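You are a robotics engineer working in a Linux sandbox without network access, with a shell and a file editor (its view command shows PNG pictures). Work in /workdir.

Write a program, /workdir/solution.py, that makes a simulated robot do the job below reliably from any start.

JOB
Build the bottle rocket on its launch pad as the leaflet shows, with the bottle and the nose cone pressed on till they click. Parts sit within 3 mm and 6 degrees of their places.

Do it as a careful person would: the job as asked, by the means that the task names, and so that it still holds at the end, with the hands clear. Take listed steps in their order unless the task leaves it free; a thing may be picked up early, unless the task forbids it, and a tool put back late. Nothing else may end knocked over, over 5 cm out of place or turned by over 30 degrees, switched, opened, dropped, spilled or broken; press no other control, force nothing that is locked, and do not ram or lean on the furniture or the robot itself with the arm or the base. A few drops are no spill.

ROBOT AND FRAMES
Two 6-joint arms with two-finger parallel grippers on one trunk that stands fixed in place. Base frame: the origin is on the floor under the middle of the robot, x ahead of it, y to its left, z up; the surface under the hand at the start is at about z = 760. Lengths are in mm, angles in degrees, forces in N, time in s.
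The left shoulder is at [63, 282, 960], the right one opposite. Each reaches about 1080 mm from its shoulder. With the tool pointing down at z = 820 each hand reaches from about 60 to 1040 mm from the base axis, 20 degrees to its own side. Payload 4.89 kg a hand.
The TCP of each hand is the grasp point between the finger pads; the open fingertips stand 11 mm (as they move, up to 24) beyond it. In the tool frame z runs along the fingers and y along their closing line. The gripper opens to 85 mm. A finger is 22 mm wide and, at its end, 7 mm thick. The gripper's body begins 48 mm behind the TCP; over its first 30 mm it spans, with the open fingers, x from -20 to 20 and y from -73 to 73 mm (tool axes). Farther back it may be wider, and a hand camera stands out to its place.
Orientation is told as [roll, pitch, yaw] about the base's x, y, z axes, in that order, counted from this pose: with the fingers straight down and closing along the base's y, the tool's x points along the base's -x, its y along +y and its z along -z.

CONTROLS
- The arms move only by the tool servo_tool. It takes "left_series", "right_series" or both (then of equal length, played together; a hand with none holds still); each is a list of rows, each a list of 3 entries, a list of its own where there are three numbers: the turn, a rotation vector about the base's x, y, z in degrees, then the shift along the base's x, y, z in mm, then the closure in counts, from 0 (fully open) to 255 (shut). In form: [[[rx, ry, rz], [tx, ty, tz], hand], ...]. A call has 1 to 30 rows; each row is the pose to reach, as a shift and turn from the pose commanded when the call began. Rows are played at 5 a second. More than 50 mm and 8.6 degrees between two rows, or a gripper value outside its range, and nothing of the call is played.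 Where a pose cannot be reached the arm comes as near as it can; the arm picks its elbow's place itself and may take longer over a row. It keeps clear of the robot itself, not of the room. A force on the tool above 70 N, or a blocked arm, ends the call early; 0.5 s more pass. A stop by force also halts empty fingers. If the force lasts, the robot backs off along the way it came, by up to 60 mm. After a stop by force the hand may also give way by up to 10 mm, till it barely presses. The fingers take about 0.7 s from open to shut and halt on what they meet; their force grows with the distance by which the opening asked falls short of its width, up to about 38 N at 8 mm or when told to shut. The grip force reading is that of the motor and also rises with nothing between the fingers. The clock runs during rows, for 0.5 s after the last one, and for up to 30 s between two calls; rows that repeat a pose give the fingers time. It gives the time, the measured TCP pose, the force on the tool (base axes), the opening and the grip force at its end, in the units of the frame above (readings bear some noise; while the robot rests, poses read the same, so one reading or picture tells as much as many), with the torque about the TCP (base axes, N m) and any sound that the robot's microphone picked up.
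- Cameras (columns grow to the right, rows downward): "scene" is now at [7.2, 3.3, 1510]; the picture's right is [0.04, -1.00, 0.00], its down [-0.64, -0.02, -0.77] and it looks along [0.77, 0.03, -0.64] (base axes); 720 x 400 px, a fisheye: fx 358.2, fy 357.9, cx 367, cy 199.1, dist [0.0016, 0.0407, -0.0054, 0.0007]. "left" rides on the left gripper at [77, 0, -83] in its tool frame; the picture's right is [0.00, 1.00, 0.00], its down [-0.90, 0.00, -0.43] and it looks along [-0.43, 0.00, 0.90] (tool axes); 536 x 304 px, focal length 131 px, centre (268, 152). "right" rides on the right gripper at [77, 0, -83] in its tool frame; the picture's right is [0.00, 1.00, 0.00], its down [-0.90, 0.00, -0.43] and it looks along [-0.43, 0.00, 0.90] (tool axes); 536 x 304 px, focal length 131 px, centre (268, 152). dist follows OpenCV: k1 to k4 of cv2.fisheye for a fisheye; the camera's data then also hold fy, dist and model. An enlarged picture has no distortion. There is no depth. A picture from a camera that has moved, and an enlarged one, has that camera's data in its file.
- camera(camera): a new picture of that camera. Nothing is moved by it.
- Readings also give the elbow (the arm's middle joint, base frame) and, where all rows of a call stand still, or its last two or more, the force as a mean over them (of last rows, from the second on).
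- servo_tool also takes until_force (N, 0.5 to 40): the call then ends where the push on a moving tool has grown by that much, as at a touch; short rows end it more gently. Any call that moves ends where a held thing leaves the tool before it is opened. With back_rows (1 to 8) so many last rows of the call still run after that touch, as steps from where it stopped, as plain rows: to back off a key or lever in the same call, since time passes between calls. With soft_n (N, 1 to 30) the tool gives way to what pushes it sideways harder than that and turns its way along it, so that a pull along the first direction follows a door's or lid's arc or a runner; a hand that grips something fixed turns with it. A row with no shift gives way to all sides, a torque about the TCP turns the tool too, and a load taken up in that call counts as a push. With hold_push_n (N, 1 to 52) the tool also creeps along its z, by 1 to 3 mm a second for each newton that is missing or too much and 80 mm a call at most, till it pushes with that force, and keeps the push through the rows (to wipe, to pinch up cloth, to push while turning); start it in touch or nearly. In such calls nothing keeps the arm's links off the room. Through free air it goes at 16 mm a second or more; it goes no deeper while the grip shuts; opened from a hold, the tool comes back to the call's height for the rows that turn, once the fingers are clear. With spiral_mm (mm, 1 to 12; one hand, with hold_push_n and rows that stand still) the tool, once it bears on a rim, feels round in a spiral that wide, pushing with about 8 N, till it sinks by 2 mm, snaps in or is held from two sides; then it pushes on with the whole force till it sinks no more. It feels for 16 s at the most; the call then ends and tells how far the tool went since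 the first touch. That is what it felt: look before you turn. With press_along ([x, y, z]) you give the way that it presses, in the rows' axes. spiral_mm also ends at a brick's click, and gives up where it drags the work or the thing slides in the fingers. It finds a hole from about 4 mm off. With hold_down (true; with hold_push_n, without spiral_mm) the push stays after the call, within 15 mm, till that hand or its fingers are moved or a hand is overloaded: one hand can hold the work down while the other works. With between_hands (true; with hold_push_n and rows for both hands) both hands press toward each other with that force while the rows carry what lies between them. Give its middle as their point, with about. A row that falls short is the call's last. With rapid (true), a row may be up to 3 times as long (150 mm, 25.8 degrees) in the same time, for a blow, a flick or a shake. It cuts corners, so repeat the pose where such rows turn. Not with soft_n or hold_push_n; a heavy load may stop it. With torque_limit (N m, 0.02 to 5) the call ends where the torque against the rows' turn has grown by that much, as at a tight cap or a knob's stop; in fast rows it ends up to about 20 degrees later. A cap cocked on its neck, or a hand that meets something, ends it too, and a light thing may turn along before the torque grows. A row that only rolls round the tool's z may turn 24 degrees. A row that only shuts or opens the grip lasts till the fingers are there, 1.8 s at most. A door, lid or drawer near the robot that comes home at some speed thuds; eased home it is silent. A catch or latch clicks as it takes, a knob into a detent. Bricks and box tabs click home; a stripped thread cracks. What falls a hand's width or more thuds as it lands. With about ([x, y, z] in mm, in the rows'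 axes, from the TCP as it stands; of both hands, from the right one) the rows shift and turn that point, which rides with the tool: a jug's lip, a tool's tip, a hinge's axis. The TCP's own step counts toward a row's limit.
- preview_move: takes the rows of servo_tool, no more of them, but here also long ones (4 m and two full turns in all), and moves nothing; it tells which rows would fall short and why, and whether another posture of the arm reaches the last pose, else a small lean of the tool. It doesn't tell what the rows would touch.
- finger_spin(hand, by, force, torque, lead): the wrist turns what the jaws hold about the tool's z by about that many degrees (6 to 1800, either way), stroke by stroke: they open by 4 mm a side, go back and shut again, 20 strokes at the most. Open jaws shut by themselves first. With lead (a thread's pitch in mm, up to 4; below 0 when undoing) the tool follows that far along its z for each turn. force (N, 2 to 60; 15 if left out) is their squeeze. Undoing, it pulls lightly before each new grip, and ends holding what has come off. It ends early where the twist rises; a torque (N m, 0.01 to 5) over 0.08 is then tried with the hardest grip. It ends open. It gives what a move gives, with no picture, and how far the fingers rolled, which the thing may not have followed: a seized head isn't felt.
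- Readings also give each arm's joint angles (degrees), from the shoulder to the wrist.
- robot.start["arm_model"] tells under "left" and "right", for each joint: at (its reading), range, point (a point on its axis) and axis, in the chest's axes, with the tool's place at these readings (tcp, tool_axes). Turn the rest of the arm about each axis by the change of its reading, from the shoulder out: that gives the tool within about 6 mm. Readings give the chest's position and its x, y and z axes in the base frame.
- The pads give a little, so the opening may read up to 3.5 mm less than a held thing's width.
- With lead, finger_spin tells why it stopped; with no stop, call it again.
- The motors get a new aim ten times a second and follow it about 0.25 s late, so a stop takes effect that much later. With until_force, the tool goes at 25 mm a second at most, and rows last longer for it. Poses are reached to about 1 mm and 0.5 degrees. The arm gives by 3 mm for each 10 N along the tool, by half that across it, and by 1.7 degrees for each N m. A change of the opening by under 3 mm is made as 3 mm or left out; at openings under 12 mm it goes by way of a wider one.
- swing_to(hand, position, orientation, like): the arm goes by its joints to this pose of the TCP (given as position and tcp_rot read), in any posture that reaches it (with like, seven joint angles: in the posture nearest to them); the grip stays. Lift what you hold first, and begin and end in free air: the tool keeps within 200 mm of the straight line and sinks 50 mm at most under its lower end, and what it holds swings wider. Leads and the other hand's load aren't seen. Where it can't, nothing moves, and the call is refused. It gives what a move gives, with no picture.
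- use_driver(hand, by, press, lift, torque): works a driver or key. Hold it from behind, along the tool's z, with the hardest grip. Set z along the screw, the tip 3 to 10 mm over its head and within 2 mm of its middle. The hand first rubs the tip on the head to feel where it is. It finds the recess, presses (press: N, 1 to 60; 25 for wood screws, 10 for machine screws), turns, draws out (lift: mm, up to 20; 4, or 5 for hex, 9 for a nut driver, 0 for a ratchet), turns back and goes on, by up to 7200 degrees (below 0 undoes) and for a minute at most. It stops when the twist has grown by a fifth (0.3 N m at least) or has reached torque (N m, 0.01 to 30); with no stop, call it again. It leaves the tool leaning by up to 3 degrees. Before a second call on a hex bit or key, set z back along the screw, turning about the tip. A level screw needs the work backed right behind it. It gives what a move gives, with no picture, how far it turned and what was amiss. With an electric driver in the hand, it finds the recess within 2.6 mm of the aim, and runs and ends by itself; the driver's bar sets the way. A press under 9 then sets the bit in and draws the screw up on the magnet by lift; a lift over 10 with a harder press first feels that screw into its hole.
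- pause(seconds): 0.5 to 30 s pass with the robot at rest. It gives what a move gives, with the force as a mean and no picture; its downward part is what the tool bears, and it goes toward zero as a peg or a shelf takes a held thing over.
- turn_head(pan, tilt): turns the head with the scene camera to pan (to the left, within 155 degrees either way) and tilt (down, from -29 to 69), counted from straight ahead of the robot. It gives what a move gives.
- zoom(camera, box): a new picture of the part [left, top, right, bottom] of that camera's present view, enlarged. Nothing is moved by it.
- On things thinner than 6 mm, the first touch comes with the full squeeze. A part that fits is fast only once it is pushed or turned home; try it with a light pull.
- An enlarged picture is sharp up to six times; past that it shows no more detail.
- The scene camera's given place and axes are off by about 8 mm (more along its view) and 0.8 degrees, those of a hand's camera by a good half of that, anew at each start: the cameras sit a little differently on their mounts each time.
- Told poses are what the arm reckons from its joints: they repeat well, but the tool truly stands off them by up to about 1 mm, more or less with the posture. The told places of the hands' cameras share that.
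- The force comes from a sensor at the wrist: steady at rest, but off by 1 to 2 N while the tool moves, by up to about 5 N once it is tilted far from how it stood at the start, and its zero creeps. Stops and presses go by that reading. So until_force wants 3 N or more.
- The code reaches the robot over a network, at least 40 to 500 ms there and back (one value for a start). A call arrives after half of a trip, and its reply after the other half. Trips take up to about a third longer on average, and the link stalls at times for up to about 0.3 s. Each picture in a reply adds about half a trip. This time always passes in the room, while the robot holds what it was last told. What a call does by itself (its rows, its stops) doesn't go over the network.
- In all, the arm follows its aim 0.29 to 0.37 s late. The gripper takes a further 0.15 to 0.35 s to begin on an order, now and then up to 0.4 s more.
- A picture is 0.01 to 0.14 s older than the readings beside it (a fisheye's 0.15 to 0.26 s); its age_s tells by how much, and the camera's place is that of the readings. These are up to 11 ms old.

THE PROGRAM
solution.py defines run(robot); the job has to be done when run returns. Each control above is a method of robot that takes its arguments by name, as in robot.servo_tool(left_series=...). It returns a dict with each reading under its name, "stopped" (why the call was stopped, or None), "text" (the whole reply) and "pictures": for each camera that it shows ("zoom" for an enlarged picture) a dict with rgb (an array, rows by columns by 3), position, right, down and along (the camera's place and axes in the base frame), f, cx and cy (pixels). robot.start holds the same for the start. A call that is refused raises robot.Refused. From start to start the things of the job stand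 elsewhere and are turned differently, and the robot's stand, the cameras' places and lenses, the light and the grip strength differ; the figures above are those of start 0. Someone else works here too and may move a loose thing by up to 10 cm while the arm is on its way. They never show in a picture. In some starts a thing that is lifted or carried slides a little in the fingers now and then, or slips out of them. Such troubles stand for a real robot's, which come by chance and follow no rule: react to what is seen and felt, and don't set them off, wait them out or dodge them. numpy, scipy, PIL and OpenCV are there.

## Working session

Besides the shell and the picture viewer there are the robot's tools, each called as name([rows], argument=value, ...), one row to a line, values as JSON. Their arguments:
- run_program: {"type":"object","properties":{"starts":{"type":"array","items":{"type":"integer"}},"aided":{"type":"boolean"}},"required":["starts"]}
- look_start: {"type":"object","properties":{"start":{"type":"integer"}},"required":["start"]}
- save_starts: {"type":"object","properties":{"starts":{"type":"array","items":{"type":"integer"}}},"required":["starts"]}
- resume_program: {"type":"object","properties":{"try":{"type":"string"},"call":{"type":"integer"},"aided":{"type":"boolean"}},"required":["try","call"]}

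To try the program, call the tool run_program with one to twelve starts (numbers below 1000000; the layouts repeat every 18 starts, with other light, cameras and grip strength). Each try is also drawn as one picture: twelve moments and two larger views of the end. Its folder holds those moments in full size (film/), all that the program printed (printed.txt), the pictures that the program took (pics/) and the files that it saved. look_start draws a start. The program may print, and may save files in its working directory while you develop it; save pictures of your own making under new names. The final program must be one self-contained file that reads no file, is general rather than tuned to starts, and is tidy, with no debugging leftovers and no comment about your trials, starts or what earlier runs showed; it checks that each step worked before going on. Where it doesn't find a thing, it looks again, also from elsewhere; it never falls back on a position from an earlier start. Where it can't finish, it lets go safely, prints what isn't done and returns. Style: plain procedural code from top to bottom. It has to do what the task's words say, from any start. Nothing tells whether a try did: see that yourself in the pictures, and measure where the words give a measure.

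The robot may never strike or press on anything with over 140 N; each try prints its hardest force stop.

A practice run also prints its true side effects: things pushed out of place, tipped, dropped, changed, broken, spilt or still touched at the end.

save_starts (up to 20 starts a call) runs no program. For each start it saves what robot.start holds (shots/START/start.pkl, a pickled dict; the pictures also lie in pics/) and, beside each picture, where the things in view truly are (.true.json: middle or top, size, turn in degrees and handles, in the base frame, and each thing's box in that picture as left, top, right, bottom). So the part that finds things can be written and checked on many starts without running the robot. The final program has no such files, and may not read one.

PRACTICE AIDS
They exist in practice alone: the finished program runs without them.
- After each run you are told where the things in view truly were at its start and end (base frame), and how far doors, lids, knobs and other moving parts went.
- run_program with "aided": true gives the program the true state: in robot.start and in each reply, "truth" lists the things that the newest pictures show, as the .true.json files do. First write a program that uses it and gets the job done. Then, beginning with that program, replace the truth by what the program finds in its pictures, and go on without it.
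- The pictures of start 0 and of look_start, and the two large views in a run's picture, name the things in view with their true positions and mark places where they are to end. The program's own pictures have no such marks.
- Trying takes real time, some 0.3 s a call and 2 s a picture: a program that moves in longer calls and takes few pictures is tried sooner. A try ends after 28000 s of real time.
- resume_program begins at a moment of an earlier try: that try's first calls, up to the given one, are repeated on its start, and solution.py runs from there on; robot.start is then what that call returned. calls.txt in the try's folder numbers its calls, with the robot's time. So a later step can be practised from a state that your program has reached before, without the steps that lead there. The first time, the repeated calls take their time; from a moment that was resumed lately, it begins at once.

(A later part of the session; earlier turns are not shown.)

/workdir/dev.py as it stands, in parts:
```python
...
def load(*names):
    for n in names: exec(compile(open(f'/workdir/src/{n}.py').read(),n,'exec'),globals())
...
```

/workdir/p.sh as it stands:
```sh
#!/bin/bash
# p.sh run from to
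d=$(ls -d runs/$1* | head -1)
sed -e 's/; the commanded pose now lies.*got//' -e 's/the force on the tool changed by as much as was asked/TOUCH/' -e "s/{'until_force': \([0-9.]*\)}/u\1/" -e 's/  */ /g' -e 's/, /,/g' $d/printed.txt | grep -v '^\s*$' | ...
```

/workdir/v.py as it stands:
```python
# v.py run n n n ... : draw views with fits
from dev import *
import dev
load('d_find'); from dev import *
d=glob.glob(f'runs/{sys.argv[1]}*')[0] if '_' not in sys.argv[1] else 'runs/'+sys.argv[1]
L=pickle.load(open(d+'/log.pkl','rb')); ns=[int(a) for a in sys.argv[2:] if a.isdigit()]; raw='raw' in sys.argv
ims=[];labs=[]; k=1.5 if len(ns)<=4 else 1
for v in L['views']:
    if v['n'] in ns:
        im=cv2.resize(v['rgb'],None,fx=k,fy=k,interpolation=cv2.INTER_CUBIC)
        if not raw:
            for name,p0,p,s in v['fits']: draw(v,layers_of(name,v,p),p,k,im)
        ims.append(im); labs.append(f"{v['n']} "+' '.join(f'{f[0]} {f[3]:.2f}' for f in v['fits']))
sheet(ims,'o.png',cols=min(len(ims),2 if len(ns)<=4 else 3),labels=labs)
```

run_program(starts=[11,13,14,16], aided=true)

```text
start 11: the program ran to its end; ended at 463 s after 218 calls; force stops 0; side effects: rocket fin0 is still touched; picture: runs/020_start11/film.png
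truly, at the start (base frame, mm): launch pad middle [789.0, 117.0, 802.0], turned -90.0 degrees; fin collar middle [716.0, 266.0, 791.0], turned 101.0 degrees; rocket fin middle [802.0, 346.0, 800.0], turned 1.0 degrees; rocket fin middle [803.0, 306.0, 800.0], turned 1.0 degrees; rocket fin middle [803.0, 266.0, 800.0], turned 1.0 degrees; rocket fin middle [804.0, 226.0, 800.0], turned 1.0 degrees; rocket bottle middle [802.0, -74.0, 794.0], turned -146.0 degrees; nose cone middle [726.0, -94.0, 805.0], turned -90.0 degrees; glue gun switch middle [765.0, -316.0, 846.0], turned to -12.0 degrees (shut -12.0, open 12.0); short bottle sleeve middle [725.0, 505.0, 804.0], turned -90.0 degrees; hot glue stick middle [765.0, -386.0, 865.0], turned 0.0 degrees; rocket first parts board middle [761.0, 286.0, 770.0], turned -89.0 degrees; hot glue gun middle [765.0, -346.0, 815.0], turned 90.0 degrees; rocket second parts board middle [758.0, -132.0, 772.0], turned -90.0 degrees; glue gun trigger middle [765.0, -355.0, 804.0], slid to -0.0 (shut 0.0, open 10.0); tall bottle sleeve middle [725.0, 635.0, 817.0], turned -90.0 degrees
truly, at the end (base frame, mm): launch pad middle [789.0, 117.0, 802.0], turned -90.0 degrees; fin collar middle [789.0, 116.0, 812.0], turned 91.0 degrees; rocket fin middle [606.0, 112.0, 851.0], turned 0.0 degrees; rocket fin middle [803.0, 303.0, 800.0], turned 0.0 degrees; rocket fin middle [804.0, 263.0, 800.0], turned 0.0 degrees; rocket fin middle [803.0, 222.0, 800.0], turned 0.0 degrees; rocket bottle middle [802.0, -74.0, 794.0], turned -146.0 degrees; nose cone middle [726.0, -94.0, 805.0], turned -90.0 degrees; rocket first parts board middle [762.0, 283.0, 770.0], turned -90.0 degrees; hot glue stick middle [765.0, -386.0, 865.0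], turned 0.0 degrees; glue gun switch middle [765.0, -316.0, 846.0], turned to -12.0 degrees (shut -12.0, open 12.0); rocket second parts board middle [758.0, -132.0, 772.0], turned -90.0 degrees; hot glue gun middle [765.0, -346.0, 815.0], turned 90.0 degrees; glue gun trigger middle [765.0, -355.0, 804.0], slid to -0.0 (shut 0.0, open 10.0); leaflet middle [971.0, 60.0, 893.0], turned -90.0 degrees; hot glue stick middle [877.0, -345.0, 813.0], turned 61.0 degrees
truly, parts that move: glue gun switch turns from -12 (shut) to 12 (open) degrees: -12 at the start, -12 to -12 on the way, -12 at the end; glue gun trigger slides from 0 (shut) to 10 (open) mm: -0 at the start, -0 to -0 on the way, -0 at the end
l_force': 6} p[603.5, 109.9, 855.7] r[0.1, -0.1, 0.0] F[0.0, -0.3, 0.2] w22.8/0  
    see#211 red fin [582.7 110.7 760.   -0.3   0. ] moved[0.3 0.7 0. ] share 1.00 err[ 0.8 -1.5  0.  -0.3] tilt0
  #212 t450.9 l n2  p[602.9, 110.9, 853.6] r[-0.3, -0.2, 0.0] F[-0.1, 0.4, 0.8] w22.8/0  
  #213 t454.2 l n11 {'until_force': 5} p[603.9, 110.4, 808.4] r[0.2, 0.1, -0.5] F[0.0, 0.3, 0.7] w22.8/0  
    see#214 red fin [582.3 111.1 760.    0.1   0. ] moved[-0.3  0.4 -0.1] share 0.98 err[ 0.4 -0.9 -0.   0.1] tilt0
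  #215 t456.3 l n2 {'until_force': 5} p[603.7, 111.0, 807.7] r[-0.3, -0.1, 0.0] F[0.3, 0.4, 0.8] w22.8/0  
  #216 t458.9 l n5  p[603.7, 111.1, 807.7] r[-0.3, -0.1, 0.0] F[0.0, 0.5, 0.7] w4.9/26  
  #217 t461.2 l n6  p[603.5, 111.2, 832.6] r[-0.3, -0.1, 0.0] F[-0.3, 0.5, 0.1] w4.9/25  
  #218 t463.0 l n4  p[603.3, 111.1, 868.1] r[-0.3, 0.0, 0.0] F[-0.3, 0.6, -0.5] w4.9/25  
TAKE left red fin 4.7 -> True
                                                                                                                                                                                                                                                                                                                                                                                                                                                                                                                                                                                                                                                                                                                                                                                                                                                                                                                                                                                                                                                                                                                                                                                                                                                                                                                                                                                                                                                                                                                                                            END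 ['collar'] 218 [ok1#57] take!#75 [ok2#93] [ok1#113] [ok2#152] take!#183 [ok4#218]

start 13: the program ran to its end; ended at 655 s after 295 calls; force stops 0; side effects: rocket fin0 is still touched; picture: runs/020_start13/film.png
truly, at the start (base frame, mm): launch pad middle [757.0, -19.0, 802.0], turned -101.0 degrees; fin collar middle [717.0, 205.0, 791.0], turned -90.0 degrees; rocket fin middle [802.0, 265.0, 800.0], turned 0.0 degrees; rocket fin middle [802.0, 225.0, 800.0], turned 0.0 degrees; rocket fin middle [802.0, 185.0, 800.0], turned 0.0 degrees; rocket fin middle [802.0, 145.0, 800.0], turned 0.0 degrees; rocket bottle middle [835.0, -206.0, 794.0], turned 32.0 degrees; nose cone middle [728.0, -167.0, 805.0], turned -90.0 degrees; short bottle sleeve middle [725.0, 405.0, 804.0], turned -90.0 degrees; rocket second parts board middle [760.0, -205.0, 772.0], turned -90.0 degrees; rocket first parts board middle [760.0, 205.0, 770.0], turned -90.0 degrees; glue gun switch middle [765.0, -416.0, 846.0], turned to -12.0 degrees (shut -12.0, open 12.0); tall bottle sleeve middle [725.0, 535.0, 817.0], turned -90.0 degrees; plain bank tube middle [855.0, 410.0, 810.0], turned -90.0 degrees; hot glue stick middle [765.0, -486.0, 865.0], turned 0.0 degrees; hot glue gun middle [765.0, -446.0, 815.0], turned 90.0 degrees
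truly, at the end (base frame, mm): launch pad middle [755.0, -19.0, 802.0], turned -101.0 degrees; fin collar middle [755.0, -19.0, 812.0], turned -90.0 degrees; rocket fin middle [603.0, 274.0, 851.0], turned -2.0 degrees; rocket fin middle [810.0, 229.0, 800.0], turned 0.0 degrees; rocket fin middle [811.0, 190.0, 800.0], turned -1.0 degrees; rocket fin middle [810.0, 150.0, 800.0], turned 0.0 degrees; rocket bottle middle [835.0, -206.0, 794.0], turned 32.0 degrees; nose cone middle [728.0, -167.0, 805.0], turned -90.0 degrees; short bottle sleeve middle [725.0, 405.0, 804.0], turned -90.0 degrees; rocket first parts board middle [768.0, 210.0, 770.0], turned -90.0 degrees; tall bottle sleeve middle [725.0, 535.0, 817.0], turned -90.0 degrees; plain bank tube middle [855.0, 410.0, 810.0], turned -90.0 degrees; glue gun switch middle [765.0, -416.0, 846.0], turned to -12.0 degrees (shut -12.0, open 12.0); hot glue gun middle [765.0, -446.0, 815.0], turned 90.0 degrees; glue gun trigger middle [765.0, -455.0, 804.0], slid to -0.0 (shut 0.0, open 10.0); rocket second parts board middle [760.0, -205.0, 772.0], turned -90.0 degrees
truly, parts that move: glue gun switch turns from -12 (shut) to 12 (open) degrees: -12 at the start, -12 to -12 on the way, -12 at the end; glue gun trigger slides from 0 (shut) to 10 (open) mm: -0 at the start, -0 to -0 on the way, -0 at the end
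[-0.4, 0.2, -0.3] w22.8/0  
    see#288 red fin [580.6 274.7 756.7  -2.1   0. ] moved[0.8 0.1 0.1] share 1.00 err[ 0.7 -0.2 -3.3 -0.1] tilt0
  #289 t643.0 l n2  p[601.0, 274.3, 850.8] r[0.0, -0.1, -1.9] F[-0.3, 0.4, -0.4] w22.8/0  
  #290 t646.2 l n11 {'until_force': 5} p[602.2, 274.2, 804.0] r[0.0, 0.4, -1.9] F[-0.2, 0.3, -0.3] w22.8/0  
    see#291 red fin [581.3 274.7 756.8  -2.5   0. ] moved[0.7 0.1 0.1] share 0.93 err[ 1.3 -0.3 -3.2 -0.5] tilt0
  #292 t648.1 l n2 {'until_force': 5} p[602.1, 273.3, 805.1] r[0.0, -0.2, -2.4] F[-0.7, 0.7, -0.5] w22.8/0  
  #293 t651.1 l n5  p[602.2, 273.3, 805.2] r[0.0, -0.2, -2.4] F[-0.6, 0.4, -0.5] w4.8/28  
  #294 t653.4 l n6  p[602.1, 273.2, 830.1] r[0.0, -0.1, -2.4] F[-0.7, -0.1, -1.3] w4.8/28  
  #295 t655.2 l n4  p[601.8, 273.4, 865.0] r[0.0, -0.1, -2.4] F[-0.2, 0.4, -1.4] w4.8/28  
TAKE left red fin 4.7 -> True
                                                                                                                                                                                                                                                                                                                                                                                                                                                                                                                                                                                                                                                                                                                                                                                                                                                                                                                                                                                                                                                                                                                                                                                                                                                                                                                                                                                                                                                                                                                                                            END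 ['collar'] 295 [ok1#56] red3#96 [ok3#111] DROP#137 take!#140 take!#158 DROP#181 take!#184 [ok6#236] red3#259 [ok2#274] [ok1#295]

start 14: the program ran to its end; ended at 541 s after 293 calls; force stops 0; side effects: rocket fin0 is still touched; picture: runs/020_start14/film.png
truly, at the start (base frame, mm): launch pad middle [772.0, -51.0, 802.0], turned -83.0 degrees; fin collar middle [762.0, 131.0, 791.0], turned 31.0 degrees; rocket fin middle [858.0, 196.0, 800.0], turned -10.0 degrees; rocket fin middle [851.0, 156.0, 800.0], turned -10.0 degrees; rocket fin middle [844.0, 117.0, 800.0], turned -10.0 degrees; rocket fin middle [837.0, 77.0, 800.0], turned -10.0 degrees; rocket bottle middle [859.0, -248.0, 794.0], turned -124.0 degrees; nose cone middle [775.0, -246.0, 805.0], turned -85.0 degrees; short bottle sleeve middle [775.0, 355.0, 804.0], turned -90.0 degrees; rocket first parts board middle [806.0, 144.0, 770.0], turned -100.0 degrees
truly, at the end (base frame, mm): launch pad middle [773.0, -51.0, 802.0], turned -83.0 degrees; fin collar middle [772.0, -51.0, 812.0], turned 0.0 degrees; rocket fin middle [661.0, 110.0, 851.0], turned -1.0 degrees; rocket fin middle [851.0, 156.0, 800.0], turned -10.0 degrees; rocket fin middle [844.0, 117.0, 800.0], turned -10.0 degrees; rocket fin middle [837.0, 77.0, 800.0], turned -10.0 degrees; rocket bottle middle [859.0, -248.0, 794.0], turned -124.0 degrees; nose cone middle [775.0, -246.0, 805.0], turned -85.0 degrees; rocket first parts board middle [806.0, 144.0, 770.0], turned -100.0 degrees; short bottle sleeve middle [775.0, 355.0, 804.0], turned -90.0 degrees; plain bank tube middle [905.0, 360.0, 810.0], turned -90.0 degrees; glue gun switch middle [815.0, -466.0, 846.0], turned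 to -12.0 degrees (shut -12.0, open 12.0); rocket second parts board middle [810.0, -281.0, 772.0], turned -85.0 degrees; hot glue stick middle [815.0, -536.0, 865.0], turned 0.0 degrees; hot glue gun middle [815.0, -496.0, 815.0], turned 90.0 degrees; tall bottle sleeve middle [775.0, 485.0, 817.0], turned -90.0 degrees
truly, parts that move: glue gun switch turns from -12 (shut) to 12 (open) degrees: -12 at the start, -12 to -12 on the way, -12 at the end; glue gun trigger slides from 0 (shut) to 10 (open) mm: -0 at the start, -0 to -0 on the way, -0 at the end
.0] F[-0.8, 0.4, -0.8] w22.8/0  
    see#286 red fin [638.7 110.2 760.   -0.1   0. ] moved[-0.1  0.2  0. ] share 0.97 err[ 1.8  0.1  0.  -0.1] tilt0
  #287 t531.5 l n2  p[659.1, 110.4, 854.1] r[0.1, 0.4, 0.0] F[-0.9, 0.3, -0.1] w22.8/0  
  #288 t534.4 l n11 {'until_force': 5} p[660.1, 110.5, 807.1] r[0.0, -0.1, 0.0] F[-1.2, 0.6, -0.3] w22.8/0  
    see#289 red fin [637.5 110.5 760.   -0.7   0. ] moved[-1.1  0.3 -0. ] share 1.00 err[ 0.6  0.2  0.  -0.7] tilt0
  #290 t535.6 l n2 {'until_force': 5} p[658.6, 109.4, 808.4] r[0.0, -0.1, -0.9] F[-0.9, 0.6, -0.9] w22.8/0  
  #291 t537.7 l n5  p[658.6, 109.4, 808.4] r[0.0, -0.1, -0.9] F[-0.8, 0.5, -1.0] w4.8/36  
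  #292 t539.6 l n6  p[658.3, 109.5, 833.7] r[0.0, -0.1, -0.9] F[-0.7, 0.9, -1.1] w4.8/35  
  #293 t541.1 l n4  p[658.1, 109.5, 868.3] r[0.0, -0.1, -0.9] F[-0.8, 0.6, -1.4] w4.8/36  
TAKE left red fin 4.7 -> True
                                                                                                                                                                                                                                                                                                                                                                                                                                                                                                                                                                                                                                                                                                                                                                                                                                                                                                                                                                                                                                                                                                                                                                                                                                                                                                                                                                                                                                                                                                                                                            END ['collar'] 293 spiral#46 [ok1#63] [ok1#83] take!#117 red3#137 [ok4#152] red11#192 take!#201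 [ok5#238] thud#240 [ok3#293]

start 16: the program ran to its end; ended at 907 s after 472 calls; force stops 0; side effects: rocket fin0 is still touched; picture: runs/020_start16/film.png
truly, at the start (base frame, mm): launch pad middle [746.0, 123.0, 802.0], turned -97.0 degrees; fin collar middle [717.0, 305.0, 791.0], turned -90.0 degrees; rocket fin middle [802.0, 365.0, 800.0], turned 0.0 degrees; rocket fin middle [802.0, 325.0, 800.0], turned 0.0 degrees; rocket fin middle [802.0, 285.0, 800.0], turned 0.0 degrees; rocket fin middle [802.0, 245.0, 800.0], turned 0.0 degrees; rocket bottle middle [798.0, -59.0, 794.0], turned 170.0 degrees; nose cone middle [724.0, -72.0, 805.0], turned -94.0 degrees; short bottle sleeve middle [725.0, 505.0, 804.0], turned -90.0 degrees; tall bottle sleeve middle [725.0, 635.0, 817.0], turned -90.0 degrees; glue gun switch middle [765.0, -316.0, 846.0], turned to -12.0 degrees (shut -12.0, open 12.0); rocket second parts board middle [753.0, -112.0, 772.0], turned -94.0 degrees; plain bank tube middle [855.0, 510.0, 810.0], turned -90.0 degrees; hot glue stick middle [765.0, -386.0, 865.0], turned 0.0 degrees; rocket first parts board middle [760.0, 305.0, 770.0], turned -90.0 degrees; hot glue gun middle [765.0, -346.0, 815.0], turned 90.0 degrees
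truly, at the end (base frame, mm): launch pad middle [746.0, 123.0, 802.0], turned -97.0 degrees; fin collar middle [746.0, 122.0, 812.0], turned -90.0 degrees; rocket fin middle [606.0, 231.0, 851.0], turned 0.0 degrees; rocket fin middle [787.0, 358.0, 800.0], turned 1.0 degrees; rocket fin middle [792.0, 318.0, 800.0], turned 1.0 degrees; rocket fin middle [790.0, 277.0, 800.0], turned 1.0 degrees; rocket bottle middle [798.0, -59.0, 794.0], turned 170.0 degrees; nose cone middle [724.0, -72.0, 805.0], turned -94.0 degrees; rocket first parts board middle [744.0, 337.0, 770.0], turned -89.0 degrees; hot glue stick middle [765.0, -386.0, 865.0], turned 0.0 degrees; glue gun switch middle [765.0, -316.0, 846.0], turned to -12.0 degrees (shut -12.0, open 12.0); short bottle sleeve middle [725.0, 505.0, 804.0], turned -90.0 degrees; hot glue gun middle [765.0, -346.0, 815.0], turned 90.0 degrees; glue gun trigger middle [765.0, -355.0, 804.0], slid to -0.0 (shut 0.0, open 10.0); plain bank tube middle [855.0, 510.0, 810.0], turned -90.0 degrees; rocket second parts board middle [753.0, -112.0, 772.0], turned -94.0 degrees
truly, parts that move: glue gun switch turns from -12 (shut) to 12 (open) degrees: -12 at the start, -12 to -12 on the way, -12 at the end; glue gun trigger slides from 0 (shut) to 10 (open) mm: -0 at the start, -0 to -0 on the way, -0 at the end
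0.4  0.1  0.  -0.2] tilt0
  #466 t897.1 l n2  p[604.3, 230.0, 853.9] r[0.3, 0.4, 0.0] F[-0.6, -0.2, 0.6] w22.4/0  
  #467 t900.0 l n11 {'until_force': 5} p[604.4, 229.9, 808.3] r[-0.2, -0.2, -0.5] F[-0.3, -0.6, 0.3] w22.4/0  
    see#468 red fin [582.6 230.4 760.1  -0.6   0. ] moved[-0.7  0.2  0. ] share 1.00 err[-0.3  0.1  0.1 -0.6] tilt0
  #469 t901.4 l n2 {'until_force': 5} p[603.5, 230.7, 808.1] r[-0.2, -0.2, -0.5] F[-0.1, -0.6, 0.1] w22.4/0  
  #470 t903.8 l n5  p[603.5, 230.6, 808.1] r[-0.2, -0.2, -0.5] F[-0.2, -0.5, 0.4] w4.8/24  
  #471 t905.8 l n6  p[603.3, 230.6, 832.9] r[-0.2, -0.2, -0.5] F[-0.4, -0.8, -0.3] w4.8/24  
  #472 t907.3 l n4  p[603.1, 230.6, 868.4] r[-0.2, -0.2, -0.5] F[-0.4, -0.7, -0.1] w4.8/24  
TAKE left red fin 4.7 -> True
                                                                                                                                                                                                                                                                                                                                                                                                                                                                                                                                                                                                                                                                                                                                                                                                                                                                                                                                                                                                                                                                                                                                                                                                                                                                                                                                                                                                                                                                                                                                                            END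 ['collar'] 472 col5#33 [ok1#60] take!#81 take!#110 DROP#145 take!#146 [ok6#164] take!#185 DROP#203 take!#204 take!#222 take!#240 [ok7#292] DROP#317 take!#318 take!#334 DROP#354 take!#357 take!#379 [ok6#419] thud#421 take!#437 [ok3#472]
```

```bash
cd /workdir && cat > q.sh <<'EOF'
#!/bin/bash
./p.sh $@ | grep -v -e '^SEARCH' -e '^ END' | sed -e 's/stopped in row \([0-9]*\) ([a-z]* hand): /@\1 /' -e 's/; the commanded.*one//' -e 's/ t[0-9]*\.[0-9] / /' -e 's/PLAN_PUTTING_RIGHT/PPR/' -e 's/array//g' | cut -c1-170
EOF
chmod +x q.sh; ./q.sh 020_start16 63 240 | grep -v -e 'w85' -e 'n2 p'
```

```text
 #63 l n0 {'seconds': 1.5} p[807.3,373.2,886.7] r[-10.9,16.0,-3.0] F[0.2,-1.6,-0.4] w16.8/0 
DROPPED 0 0.0
 fallen#68 red fin [809.2 395.6 782.4 -71.2 86.2] ny1.00 share 0.81 err[ 0.6 -1.1 2.5 -0.2] tilt90
PPR left red fin -> (([15. ,16.4,31.5]),([-0.,-1.,0.]),60.0)
 #71 l n5 p[811.3,373.4,918.0] r[0.0,-16.8,45.2] F[0.5,0.7,0.4] w78.0/0 
 #72 l n11 p[790.7,374.2,883.8] r[3.6,0.1,109.0] F[0.5,-0.5,0.3] w78.0/0 
 #73 l n5 u6 p[787.8,373.1,848.4] r[3.6,0.1,108.4] F[0.0,-0.2,0.2] w78.0/0 
 see#74 red fin [808.3 396.9 781.3 -71.2 86.1] moved[-0.9 1.3 -1.1] share 0.75 err[-0.2 0.2 1.7 -0.2] tilt90
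 #76 l n11 u5 p[783.4,373.5,800.1] r[3.7,1.0,108.8] F[-0.1,-0.2,-0.2] w78.0/0 
 see#77 red fin [808.2 397.4 780.3 -71. 86.3] moved[-0.1 0.4 -1. ] share 0.73 err[-0.3 0.6 0.9 -0. ] tilt90
 #78 l n2 u5 p[784.1,373.6,799.1] r[3.8,1.4,109.3] F[0.3,-0.6,0.2] w78.0/0 
 #79 l n5 p[786.2,374.1,805.9] r[4.5,1.6,109.4] F[2.7,-0.4,12.6] w26.0/26 
 #80 l n5 p[786.4,374.2,805.7] r[4.5,1.8,109.5] F[0.3,-0.4,0.3] w78.4/0 
 #81 l n9 p[789.2,377.3,868.7] r[3.8,1.4,109.0] F[0.6,-0.4,-0.1] w78.4/0 
TAKE left red fin 60.0 -> False
 fallen#86 red fin [790.5 390.7 782.3 -76.1 99.5] ny0.97 share 0.74 err[ 0.8 -0.5 1.9 -1.1] tilt103
PPR left red fin -> (([18.3,17.9,16.8]),([ 0.,-1.,0.]),53.3)
 #89 l n5 p[786.2,377.3,917.8] r[0.2,-16.9,44.8] F[0.3,0.7,0.9] w71.3/0 
 #90 l n11 p[759.2,379.4,880.8] r[-0.9,-13.0,-24.0] F[0.7,0.5,0.5] w71.3/0 
 #91 l n5 u6 p[765.4,376.3,846.2] r[-0.9,-13.0,-24.5] F[0.4,0.8,0.3] w71.3/0 
 see#92 red fin [791.2 389.8 781.3 -77. 98.7] moved[ 0.7 -0.9 -1. ] share 0.77 err[ 0.9 -1. 0.9 -2. ] tilt103
 #94 l n11 u5 p[775.8,369.2,798.9] r[-0.6,-11.9,-25.5] F[0.3,0.6,0.6] w71.3/0 
 see#95 red fin [791.5 390.3 781.5 -77.1 98.7] moved[0.3 0.5 0.2] share 0.92 err[ 1.1 -0.4 0.4 -2.1] tilt103
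 #96 l n2 u5 p[776.8,369.7,799.2] r[0.3,-10.5,-25.3] F[0.2,0.4,0.0] w71.3/0 
 #97 l n5 p[776.7,369.7,799.2] r[0.2,-10.5,-25.3] F[-0.1,0.5,2.7] w52.8/27 
 #98 l n6 p[776.0,369.6,823.5] r[0.3,-10.5,-25.3] F[0.6,0.7,-0.1] w52.8/26 
 #99 l n4 p[776.5,369.5,859.0] r[0.3,-10.5,-25.3] F[0.5,0.6,-0.4] w52.8/26 
TAKE left red fin 53.3 -> True
 #100 l n10 p[609.9,232.2,837.6] r[0.1,-10.5,-39.5] F[0.5,0.6,0.4] w52.8/26 
 held#101 red fin [630. 248.6 818.6 -91. 98.5] moved[ 0.7 0.3 -1.7] share 0.96 err[ 1. -1.3 0.4 -1. ] tilt101
 #102 l n9 u4 p[609.2,232.0,797.8] r[-0.3,-10.8,-39.5] F[0.4,0.4,0.3] w52.8/26 
 #103 l n19 u3 p[609.2,231.8,789.9] r[-0.8,-10.9,-39.4] F[0.6,0.5,0.9] w52.8/26 @15 TOUCH 
 #104 l n5 p[609.2,231.8,789.9] r[-0.8,-10.9,-39.4] F[0.7,0.2,0.4] w71.3/0 
 #105 l n8 p[599.4,241.4,858.8] r[-0.8,-10.9,-39.4] F[0.3,0.4,-0.3] w71.3/0 
PUT_DOWN left -> None
PPR left red fin -> (([23.7,19.1,18.6]),([ 0. ,-0.9,-0.4]),52.3)
 #106 l n5 p[599.4,241.4,858.8] r[-0.8,-10.9,-39.4] F[0.1,0.3,-0.3] w71.3/0 
 #107 l n8 p[562.2,234.4,858.6] r[-8.0,-33.2,3.3] F[1.7,2.5,0.2] w71.3/0 
 #108 l n5 u6 p[581.1,231.2,829.0] r[-7.5,-33.0,3.3] F[0.8,2.4,0.7] w71.3/0 
 see#109 red fin [628.9 248.1 770.8 -92.3 98.2] moved[-0.3 0.3 -0. ] share 0.44 err[-0.7 -2. 5. -2.3] tilt90
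 #110 l n7 p[548.5,237.0,878.0] r[-7.5,-33.0,3.4] F[1.1,2.5,0.0] w71.3/0 
TAKE left red fin 52.3 -> False
 fallen#115 red fin [629.5 249.6 763. -90.2 82.6] ny0.99 share 0.81 err[ 0.7 -1.5 2.5 -0.2] tilt90
PPR left red fin -> (([23.7,18.7,21.3]),([ 0. ,-0.8,-0.6]),52.3)
 #118 l n5 p[626.4,242.2,917.8] r[-0.2,-17.1,44.8] F[-0.1,0.7,0.8] w70.4/0 
 #119 l n8 p[572.4,224.3,857.9] r[1.5,-27.6,-0.8] F[1.2,2.0,0.9] w70.4/0 
 #120 l n5 u6 p[588.4,225.2,825.7] r[0.9,-27.6,-0.5] F[0.6,1.9,0.7] w70.4/0 
 see#121 red fin [629.8 250.3 763.5 -89.2 83.6] moved[0.3 0.7 0.6] share 0.82 err[ 1.4 -1.3 2.3 0.8] tilt90
 #123 l n11 u5 p[611.3,225.6,783.3] r[2.2,-28.5,0.0] F[0.5,2.3,0.6] w70.4/0 
 see#124 red fin [630.9 250.4 763.8 -89.5 83.9] moved[1.1 0.1 0.3] share 0.69 err[ 2.3 -1.1 2.2 0.5] tilt90
 #125 l n2 u5 p[611.9,225.8,784.0] r[2.2,-29.0,-0.5] F[1.0,2.1,0.8] w70.4/0 
 #126 l n5 p[611.6,225.5,784.4] r[2.2,-29.0,-0.6] F[1.0,2.1,3.2] w52.8/27 
 #127 l n6 p[611.4,225.6,808.6] r[2.4,-29.0,-0.7] F[0.8,2.1,0.0] w52.8/26 
 #128 l n4 p[611.4,225.6,843.8] r[2.4,-29.0,-0.7] F[0.8,2.2,0.2] w52.8/26 
TAKE left red fin 52.3 -> True
 #129 l n20 p[607.0,248.6,831.1] r[0.3,55.0,90.4] F[2.7,-0.3,-1.2] w52.8/27 
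 held#130 red fin [583.1 229.9 811.1 -0.8 5.7] moved[-0. -0. 1.2] share 0.97 err[ 0.3 -0.5 -1.2 0.2] tilt6
 #131 l n10 u4 p[606.9,251.0,786.5] r[-0.1,60.3,90.8] F[2.9,0.0,-1.5] w52.8/26 
 #132 l n19 u3 p[606.7,250.8,779.8] r[-0.1,60.3,90.8] F[3.2,-0.3,-1.0] w52.8/27 @11 TOUCH 
 #133 l n5 p[606.7,250.8,779.8] r[-0.1,60.3,90.8] F[2.9,-0.5,-1.3] w70.4/0 
 #134 l n9 p[606.0,311.8,814.5] r[-0.2,60.7,90.5] F[2.9,-0.7,-1.8] w70.4/0 
PUT_DOWN left -> None
PLAN_STEP left red fin on the left -> (([21.,0.,48.]),0)
 #135 l n5 p[606.0,311.7,814.4] r[-0.2,60.7,90.5] F[2.6,-1.0,-2.2] w22.4/0 
 #136 l n17 p[604.6,230.6,890.8] r[0.0,-0.1,0.1] F[0.6,0.3,0.3] w22.4/0 
 #137 l n5 u6 p[603.8,229.7,856.5] r[0.0,-0.1,0.1] F[0.2,0.2,0.6] w22.4/0 
 see#138 red fin [583.4 230.7 760. 0.1 0. ] moved[0.2 0.7 0. ] share 1.00 err[ 0.5 -0.3 0. 0.1] tilt0
 #140 l n11 u5 p[604.4,230.3,808.2] r[0.0,-0.1,0.1] F[0.5,0.1,0.4] w22.4/0 
 see#141 red fin [583. 230.8 760. -0.1 0. ] moved[-0.4 0.1 0. ] share 1.00 err[ 0.1 -0.3 0. -0.1] tilt0
 #142 l n2 u5 p[604.5,231.4,808.1] r[0.0,0.4,-0.4] F[0.5,-0.4,0.5] w22.4/0 
 #143 l n5 p[604.5,231.4,808.1] r[0.0,0.4,-0.4] F[0.6,-0.4,0.6] w5.2/25 
 #144 l n6 p[604.1,231.3,833.1] r[0.0,0.4,-0.4] F[-0.1,0.2,-0.4] w4.8/24 
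 #145 l n4 p[604.3,231.3,868.0] r[0.0,0.4,-0.4] F[0.3,-0.1,-0.3] w0.0/21 @4 the held thing left the tool 
 #146 l n0 {'seconds': 1.5} p[604.3,231.3,867.9] r[0.0,0.4,-0.4] F[0.2,-0.2,-0.5] w0.0/22 
TAKE left red fin 4.7 -> False
 fallen#151 red fin [582.9 231.6 760.7 -0.7 0. ] ny0.00 share 0.86 err[ 1. -0.7 0.7 -0.7] tilt0
PLAN_STEP left red fin on the left -> (([21.,0.,48.]),0)
 #154 l n5 p[627.6,245.2,917.5] r[-0.1,-17.0,44.9] F[0.4,0.8,0.5] w22.8/0 
 #155 l n8 p[604.5,231.5,892.6] r[0.1,0.2,-0.9] F[0.1,0.0,0.4] w22.8/0 
 #156 l n5 u6 p[603.7,231.6,856.3] r[0.1,0.1,-0.9] F[-0.2,0.1,0.6] w22.8/0 
 see#157 red fin [582.4 231.6 760.8 -0.6 0. ] moved[-0.5 -0. 0. ] share 1.00 err[ 0.5 -0.6 0.8 -0.6] tilt0
 #159 l n11 u5 p[603.6,232.2,808.8] r[-0.4,-0.3,-0.4] F[0.3,-0.1,0.8] w22.8/0 
 see#160 red fin [581.6 231.7 760.7 -1.5 0. ] moved[-0.8 0.1 -0. ] share 1.00 err[-0.3 -1. 0.7 -1.5] tilt0
 #161 l n2 u5 p[602.9,230.9,808.7] r[0.1,0.2,-1.4] F[0.0,0.1,0.7] w22.8/0 
 #162 l n5 p[602.9,230.9,808.7] r[0.1,0.2,-1.4] F[0.1,0.1,0.6] w4.8/24 
 #163 l n6 p[602.2,230.9,833.9] r[0.1,0.2,-1.4] F[0.1,-0.1,0.0] w4.8/24 
 #164 l n4 p[602.2,230.8,868.6] r[0.1,0.2,-1.4] F[0.3,-0.4,-0.2] w4.8/24 
TAKE left red fin 4.7 -> True
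 #165 l n10 p[780.0,346.3,898.4] r[-7.6,-17.4,5.0] F[0.1,1.3,0.0] w4.8/24 
 #166 l n5 p[780.0,346.4,898.3] r[-7.6,-17.3,5.0] F[0.1,1.3,0.0] w16.8/0 
 #167 l n0 {'seconds': 1.5} p[780.0,346.4,898.3] r[-7.6,-17.3,5.0] F[0.2,1.3,0.0] w16.8/0 
DROPPED 1 0.1157296474449373
 fallen#172 red fin [ 894.9 395.1 766.7 -128. 92.8] ny-1.00 share 0.72 err[ 0.4 -1. 2.1 0. ] tilt90
PPR left red fin -> (([ 23.7,-18.1,12. ]),([0.,1.,0.]),52.3)
 #175 l n5 p[905.0,369.8,918.2] r[0.3,-17.0,44.8] F[0.3,0.5,1.1] w70.4/0 
 #176 l n16 p[895.7,368.9,868.0] r[1.8,-3.1,142.1] F[0.2,-0.6,0.4] w70.4/0 
 #177 l n5 u6 p[894.3,369.3,832.9] r[2.2,-2.7,142.0] F[0.0,-0.4,0.6] w70.4/0 
 see#178 red fin [ 893.6 395.5 765.8 -127.4 92.3] moved[-1.3 0.4 -0.9] share 0.64 err[-0.4 -0.5 1.5 0.6] tilt90
 #180 l n11 u5 p[889.3,369.1,784.4] r[2.1,-2.2,142.9] F[0.2,-0.3,0.7] w70.4/0 
 see#181 red fin [ 893.3 395.5 764.6 -127.3 91.4] moved[-0.3 0. -1.2] share 0.65 err[-0.7 -0.4 0.7 0.7] tilt90
 #182 l n2 u5 p[889.2,370.3,783.6] r[2.2,-1.3,142.4] F[0.1,-0.5,0.8] w70.4/0 
 #183 l n5 p[891.0,370.6,791.9] r[1.8,-0.8,142.5] F[-1.9,1.8,15.2] w5.2/24 
 #184 l n5 p[890.9,370.6,791.6] r[1.8,-0.8,142.5] F[0.3,-0.2,0.2] w70.4/0 
 #185 l n9 p[891.6,371.0,852.6] r[2.1,-1.2,142.5] F[0.3,-0.3,-0.4] w70.4/0 
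TAKE left red fin 52.3 -> False
 fallen#190 red fin [ 881.8 376.5 768.3 -127.5 94.7] ny-1.00 share 0.69 err[ 0.6 -0.4 2. -0.5] tilt90
PPR left red fin -> (([ 23.7,-19.1,11.7]),([0. ,0.9,0.3]),52.3)
 #193 l n5 p[892.1,352.3,918.1] r[-0.2,-16.8,44.8] F[0.4,0.5,0.3] w70.4/0 
 #194 l n16 p[860.8,363.4,865.8] r[0.5,15.1,142.7] F[0.8,0.5,0.1] w70.4/0 
 #195 l n5 u6 p[867.8,358.5,833.3] r[0.9,15.4,142.7] F[0.7,0.2,0.3] w70.4/0 
 see#196 red fin [ 880.5 377.2 767.3 -127.3 94.2] moved[-1.3 0.6 -1. ] share 0.62 err[-0.6 0.2 1.2 -0.3] tilt90
 #198 l n11 u5 p[876.0,350.5,784.7] r[0.6,15.8,142.7] F[0.1,0.6,0.3] w70.4/0 
 see#199 red fin [ 881. 376.9 765.8 -127.5 93.5] moved[ 0.5 -0.2 -1.5] share 0.71 err[-0.1 -0. -0.1 -0.5] tilt90
 #200 l n2 u5 p[876.9,349.3,784.7] r[-0.1,16.6,143.0] F[0.5,1.0,0.2] w70.4/0 
 #201 l n5 p[876.9,349.3,784.8] r[-0.1,16.6,143.0] F[0.6,0.7,0.5] w52.8/26 
 #202 l n6 p[876.7,349.5,809.1] r[-0.1,16.6,143.0] F[0.7,0.7,-0.4] w52.8/27 
 #203 l n4 p[876.4,349.5,844.8] r[-0.1,16.5,143.0] F[1.0,0.7,-0.3] w39.2/2 @4 the held thing left the tool 
 #204 l n0 {'seconds': 1.5} p[876.4,349.5,844.8] r[-0.1,16.5,143.0] F[0.8,0.6,-0.1] w0.0/20 
TAKE left red fin 52.3 -> False
 #205 l n5 p[876.4,349.6,844.8] r[-0.1,16.5,143.0] F[1.1,0.7,-0.1] w84.8/0 
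 #206 l n22 p[742.4,218.1,1037.6] r[0.0,-14.9,0.0] F[0.8,1.0,0.2] w84.8/0 
 #208 l n9 p[879.5,333.7,918.1] r[0.0,-17.1,-45.0] F[0.3,0.2,0.1] w84.8/0 
 #210 l n14 p[878.8,360.4,917.7] r[-0.2,-16.8,45.1] F[0.3,0.5,0.8] w84.8/0 
 fallen#209 red fin [ 863.9 383.4 769.4 -116.4 95.4] ny-0.99 share 0.72 err[ 0.9 -0.8 1.6 -0.4] tilt90
PPR left red fin -> (([ 23.7,-18.1,12. ]),([0.,1.,0.]),52.3)
 #212 l n5 p[878.8,360.4,917.8] r[-0.2,-16.8,45.0] F[0.6,0.7,0.8] w70.8/0 
 #213 l n17 p[871.1,349.3,867.2] r[-1.9,-5.6,153.9] F[0.3,-0.1,0.6] w70.8/0 
 #214 l n5 u6 p[868.5,351.7,833.4] r[-2.2,-5.2,153.9] F[0.4,-0.6,0.6] w70.8/0 
 see#215 red fin [ 861.5 383.4 769. -115.1 95.2] moved[-2.4 -0. -0.4] share 0.61 err[-0.7 -0.5 1.3 0.9] tilt90
 #217 l n11 u5 p[863.7,355.2,785.7] r[-2.2,-5.2,154.9] F[0.4,-0.6,0.8] w70.8/0 
 see#218 red fin [ 860.8 383.3 768.4 -114.4 95. ] moved[-0.7 -0.1 -0.6] share 0.61 err[-0.9 -0.3 0.8 1.6] tilt90
 #219 l n2 u5 p[862.9,356.2,785.5] r[-2.0,-5.2,155.9] F[0.3,-0.5,4.3] w71.3/1 
 #220 l n5 p[863.8,355.7,794.3] r[-2.2,-4.5,156.0] F[-3.3,-1.1,19.8] w0.0/17 
 #221 l n5 p[863.7,355.7,794.8] r[-2.2,-4.4,156.0] F[0.3,-0.5,0.4] w70.8/0 
 #222 l n9 p[866.2,351.3,853.9] r[-2.0,-4.9,156.0] F[0.2,-0.6,0.3] w70.8/0 
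TAKE left red fin 52.3 -> False
 #223 l n5 p[866.3,351.3,854.0] r[-1.7,-5.3,156.0] F[0.2,-0.4,0.0] w84.8/0 
 #224 l n24 p[742.6,217.8,1037.3] r[-0.1,-15.1,-0.2] F[0.7,1.0,-0.1] w84.8/0 
 #226 l n8 p[876.1,311.7,918.0] r[0.0,-16.9,-44.9] F[0.7,0.1,-0.3] w84.8/0 
 #228 l n14 p[876.3,338.5,917.8] r[-0.3,-16.9,44.9] F[0.7,0.4,0.4] w84.8/0 
 fallen#227 red fin [ 859.4 359.4 769.9 -113. 96. ] ny-0.99 share 0.73 err[ 0.4 -0.8 3. 0. ] tilt90
PPR left red fin -> (([ 23.7,-19.1,11.7]),([0. ,0.9,0.3]),52.3)
 #230 l n5 p[876.3,338.5,917.9] r[-0.3,-16.8,44.9] F[0.7,0.0,0.6] w70.8/0 
 #231 l n18 p[845.0,341.1,868.2] r[0.9,14.0,157.2] F[1.0,0.5,0.1] w70.8/0 
 #232 l n5 u6 p[852.2,337.3,834.3] r[0.9,14.0,157.2] F[0.5,0.3,0.5] w70.8/0 
 see#233 red fin [ 858.1 359.7 769.1 -112.2 95.6] moved[-1.3 0.3 -0.8] share 0.62 err[-0.4 -0.3 2.3 0.8] tilt90
 #235 l n11 u5 p[862.0,332.7,786.8] r[0.4,14.4,157.9] F[0.6,1.0,0.0] w70.8/0 
 see#236 red fin [ 858.3 359.3 768.4 -112.1 95.3] moved[ 0.2 -0.4 -0.6] share 0.58 err[-0.2 -0.7 1.8 0.9] tilt90
 #237 l n2 u5 p[862.0,333.0,786.8] r[0.8,14.7,158.0] F[1.0,0.8,0.0] w70.8/0 
 #238 l n5 p[862.5,333.9,793.2] r[0.7,14.9,158.1] F[-0.8,2.5,11.2] w5.2/25 
 #239 l n5 p[862.4,333.9,792.9] r[0.8,14.9,158.2] F[0.7,0.5,-0.4] w70.8/0 
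 #240 l n8 p[845.7,340.8,854.1] r[0.7,14.9,158.2] F[0.6,0.7,-0.9] w70.8/0 
TAKE left red fin 52.3 -> False
```

```bash
cd /workdir && python v.py 020_start16 77 172 174 181 218 236 && python - <<'EOF'
import pickle
L=pickle.load(open('/workdir/runs/020_start16/log.pkl','rb'))
for v in L['views']:
    if v['n'] in (77,181,218,236,124): print(v['n'],[{k:t[k] for k in t if k in('centre','size','yaw','tilt','top')} for t in v['truth'] if t['name']=='rocket fin' and t.get('tilt',0)>20])
print([t for t in L['texts'] if '791.9' in t][0][:900])
EOF
```

```text
77 [{'centre': [787.0, 364.0, 782.0], 'size': [53.0, 10.0, 62.0], 'yaw': -71.0, 'tilt': 90}]
124 [{'centre': [598.0, 227.0, 764.0], 'size': [53.0, 10.0, 62.0], 'yaw': -90.0, 'tilt': 90}]
181 [{'centre': [904.0, 358.0, 764.0], 'size': [53.0, 10.0, 62.0], 'yaw': -128.0, 'tilt': 90}]
218 [{'centre': [880.0, 349.0, 764.0], 'size': [53.0, 10.0, 62.0], 'yaw': -116.0, 'tilt': 90}]
236 [{'centre': [878.0, 326.0, 764.0], 'size': [53.0, 10.0, 62.0], 'yaw': -113.0, 'tilt': 90}]
time_s: 325.8
left_position: [891.0, 370.6, 791.9]
left_tcp_rot: [1.8, -0.8, 142.5]
left_force: [-1.9, 1.8, 15.2]
left_mean force: [-0.52, 1.62, 10.0]
left_wrist_torque: [-0.05, -0.04, 0.01]
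left_grip_width: 5.2
left_gripper_force: 24.3
left_joint angles: [-6.1, 59.0, 0.0, 52.4, 109.5, 89.3, 136.4]
left_elbow: [422.9, 452.1, 1178.9]
right_position: [519.5, -330.0, 1000.6]
right_tcp_rot: [0.0, 0.1, 0.1]
right_force: [0.1, 0.2, 0.3]
right_mean force: [-0.02, 0.27, 0.33]
right_wrist_torque: [-0.03, 0.01, 0.01]
right_grip_width: 85.3
right_gripper_force: 0.0
right_joint angles: [-5.6, -2.1, 0.0, 113.4, 111.2, 90.0, -5.7]
right_elbow: [45.0, -412.2, 1385.0]
left joints allow a turn about the tool's z of: [310.0, -30.0]
chest position: [-0.3, -0.1, 960.1]
chest axes: [[1.0, 0.0, 0.0005], [0.0, 1.0, 0.0001], [-0.0005, -0.0001, 1.0]]
head pan, tilt: [3.4, 43.2]
```

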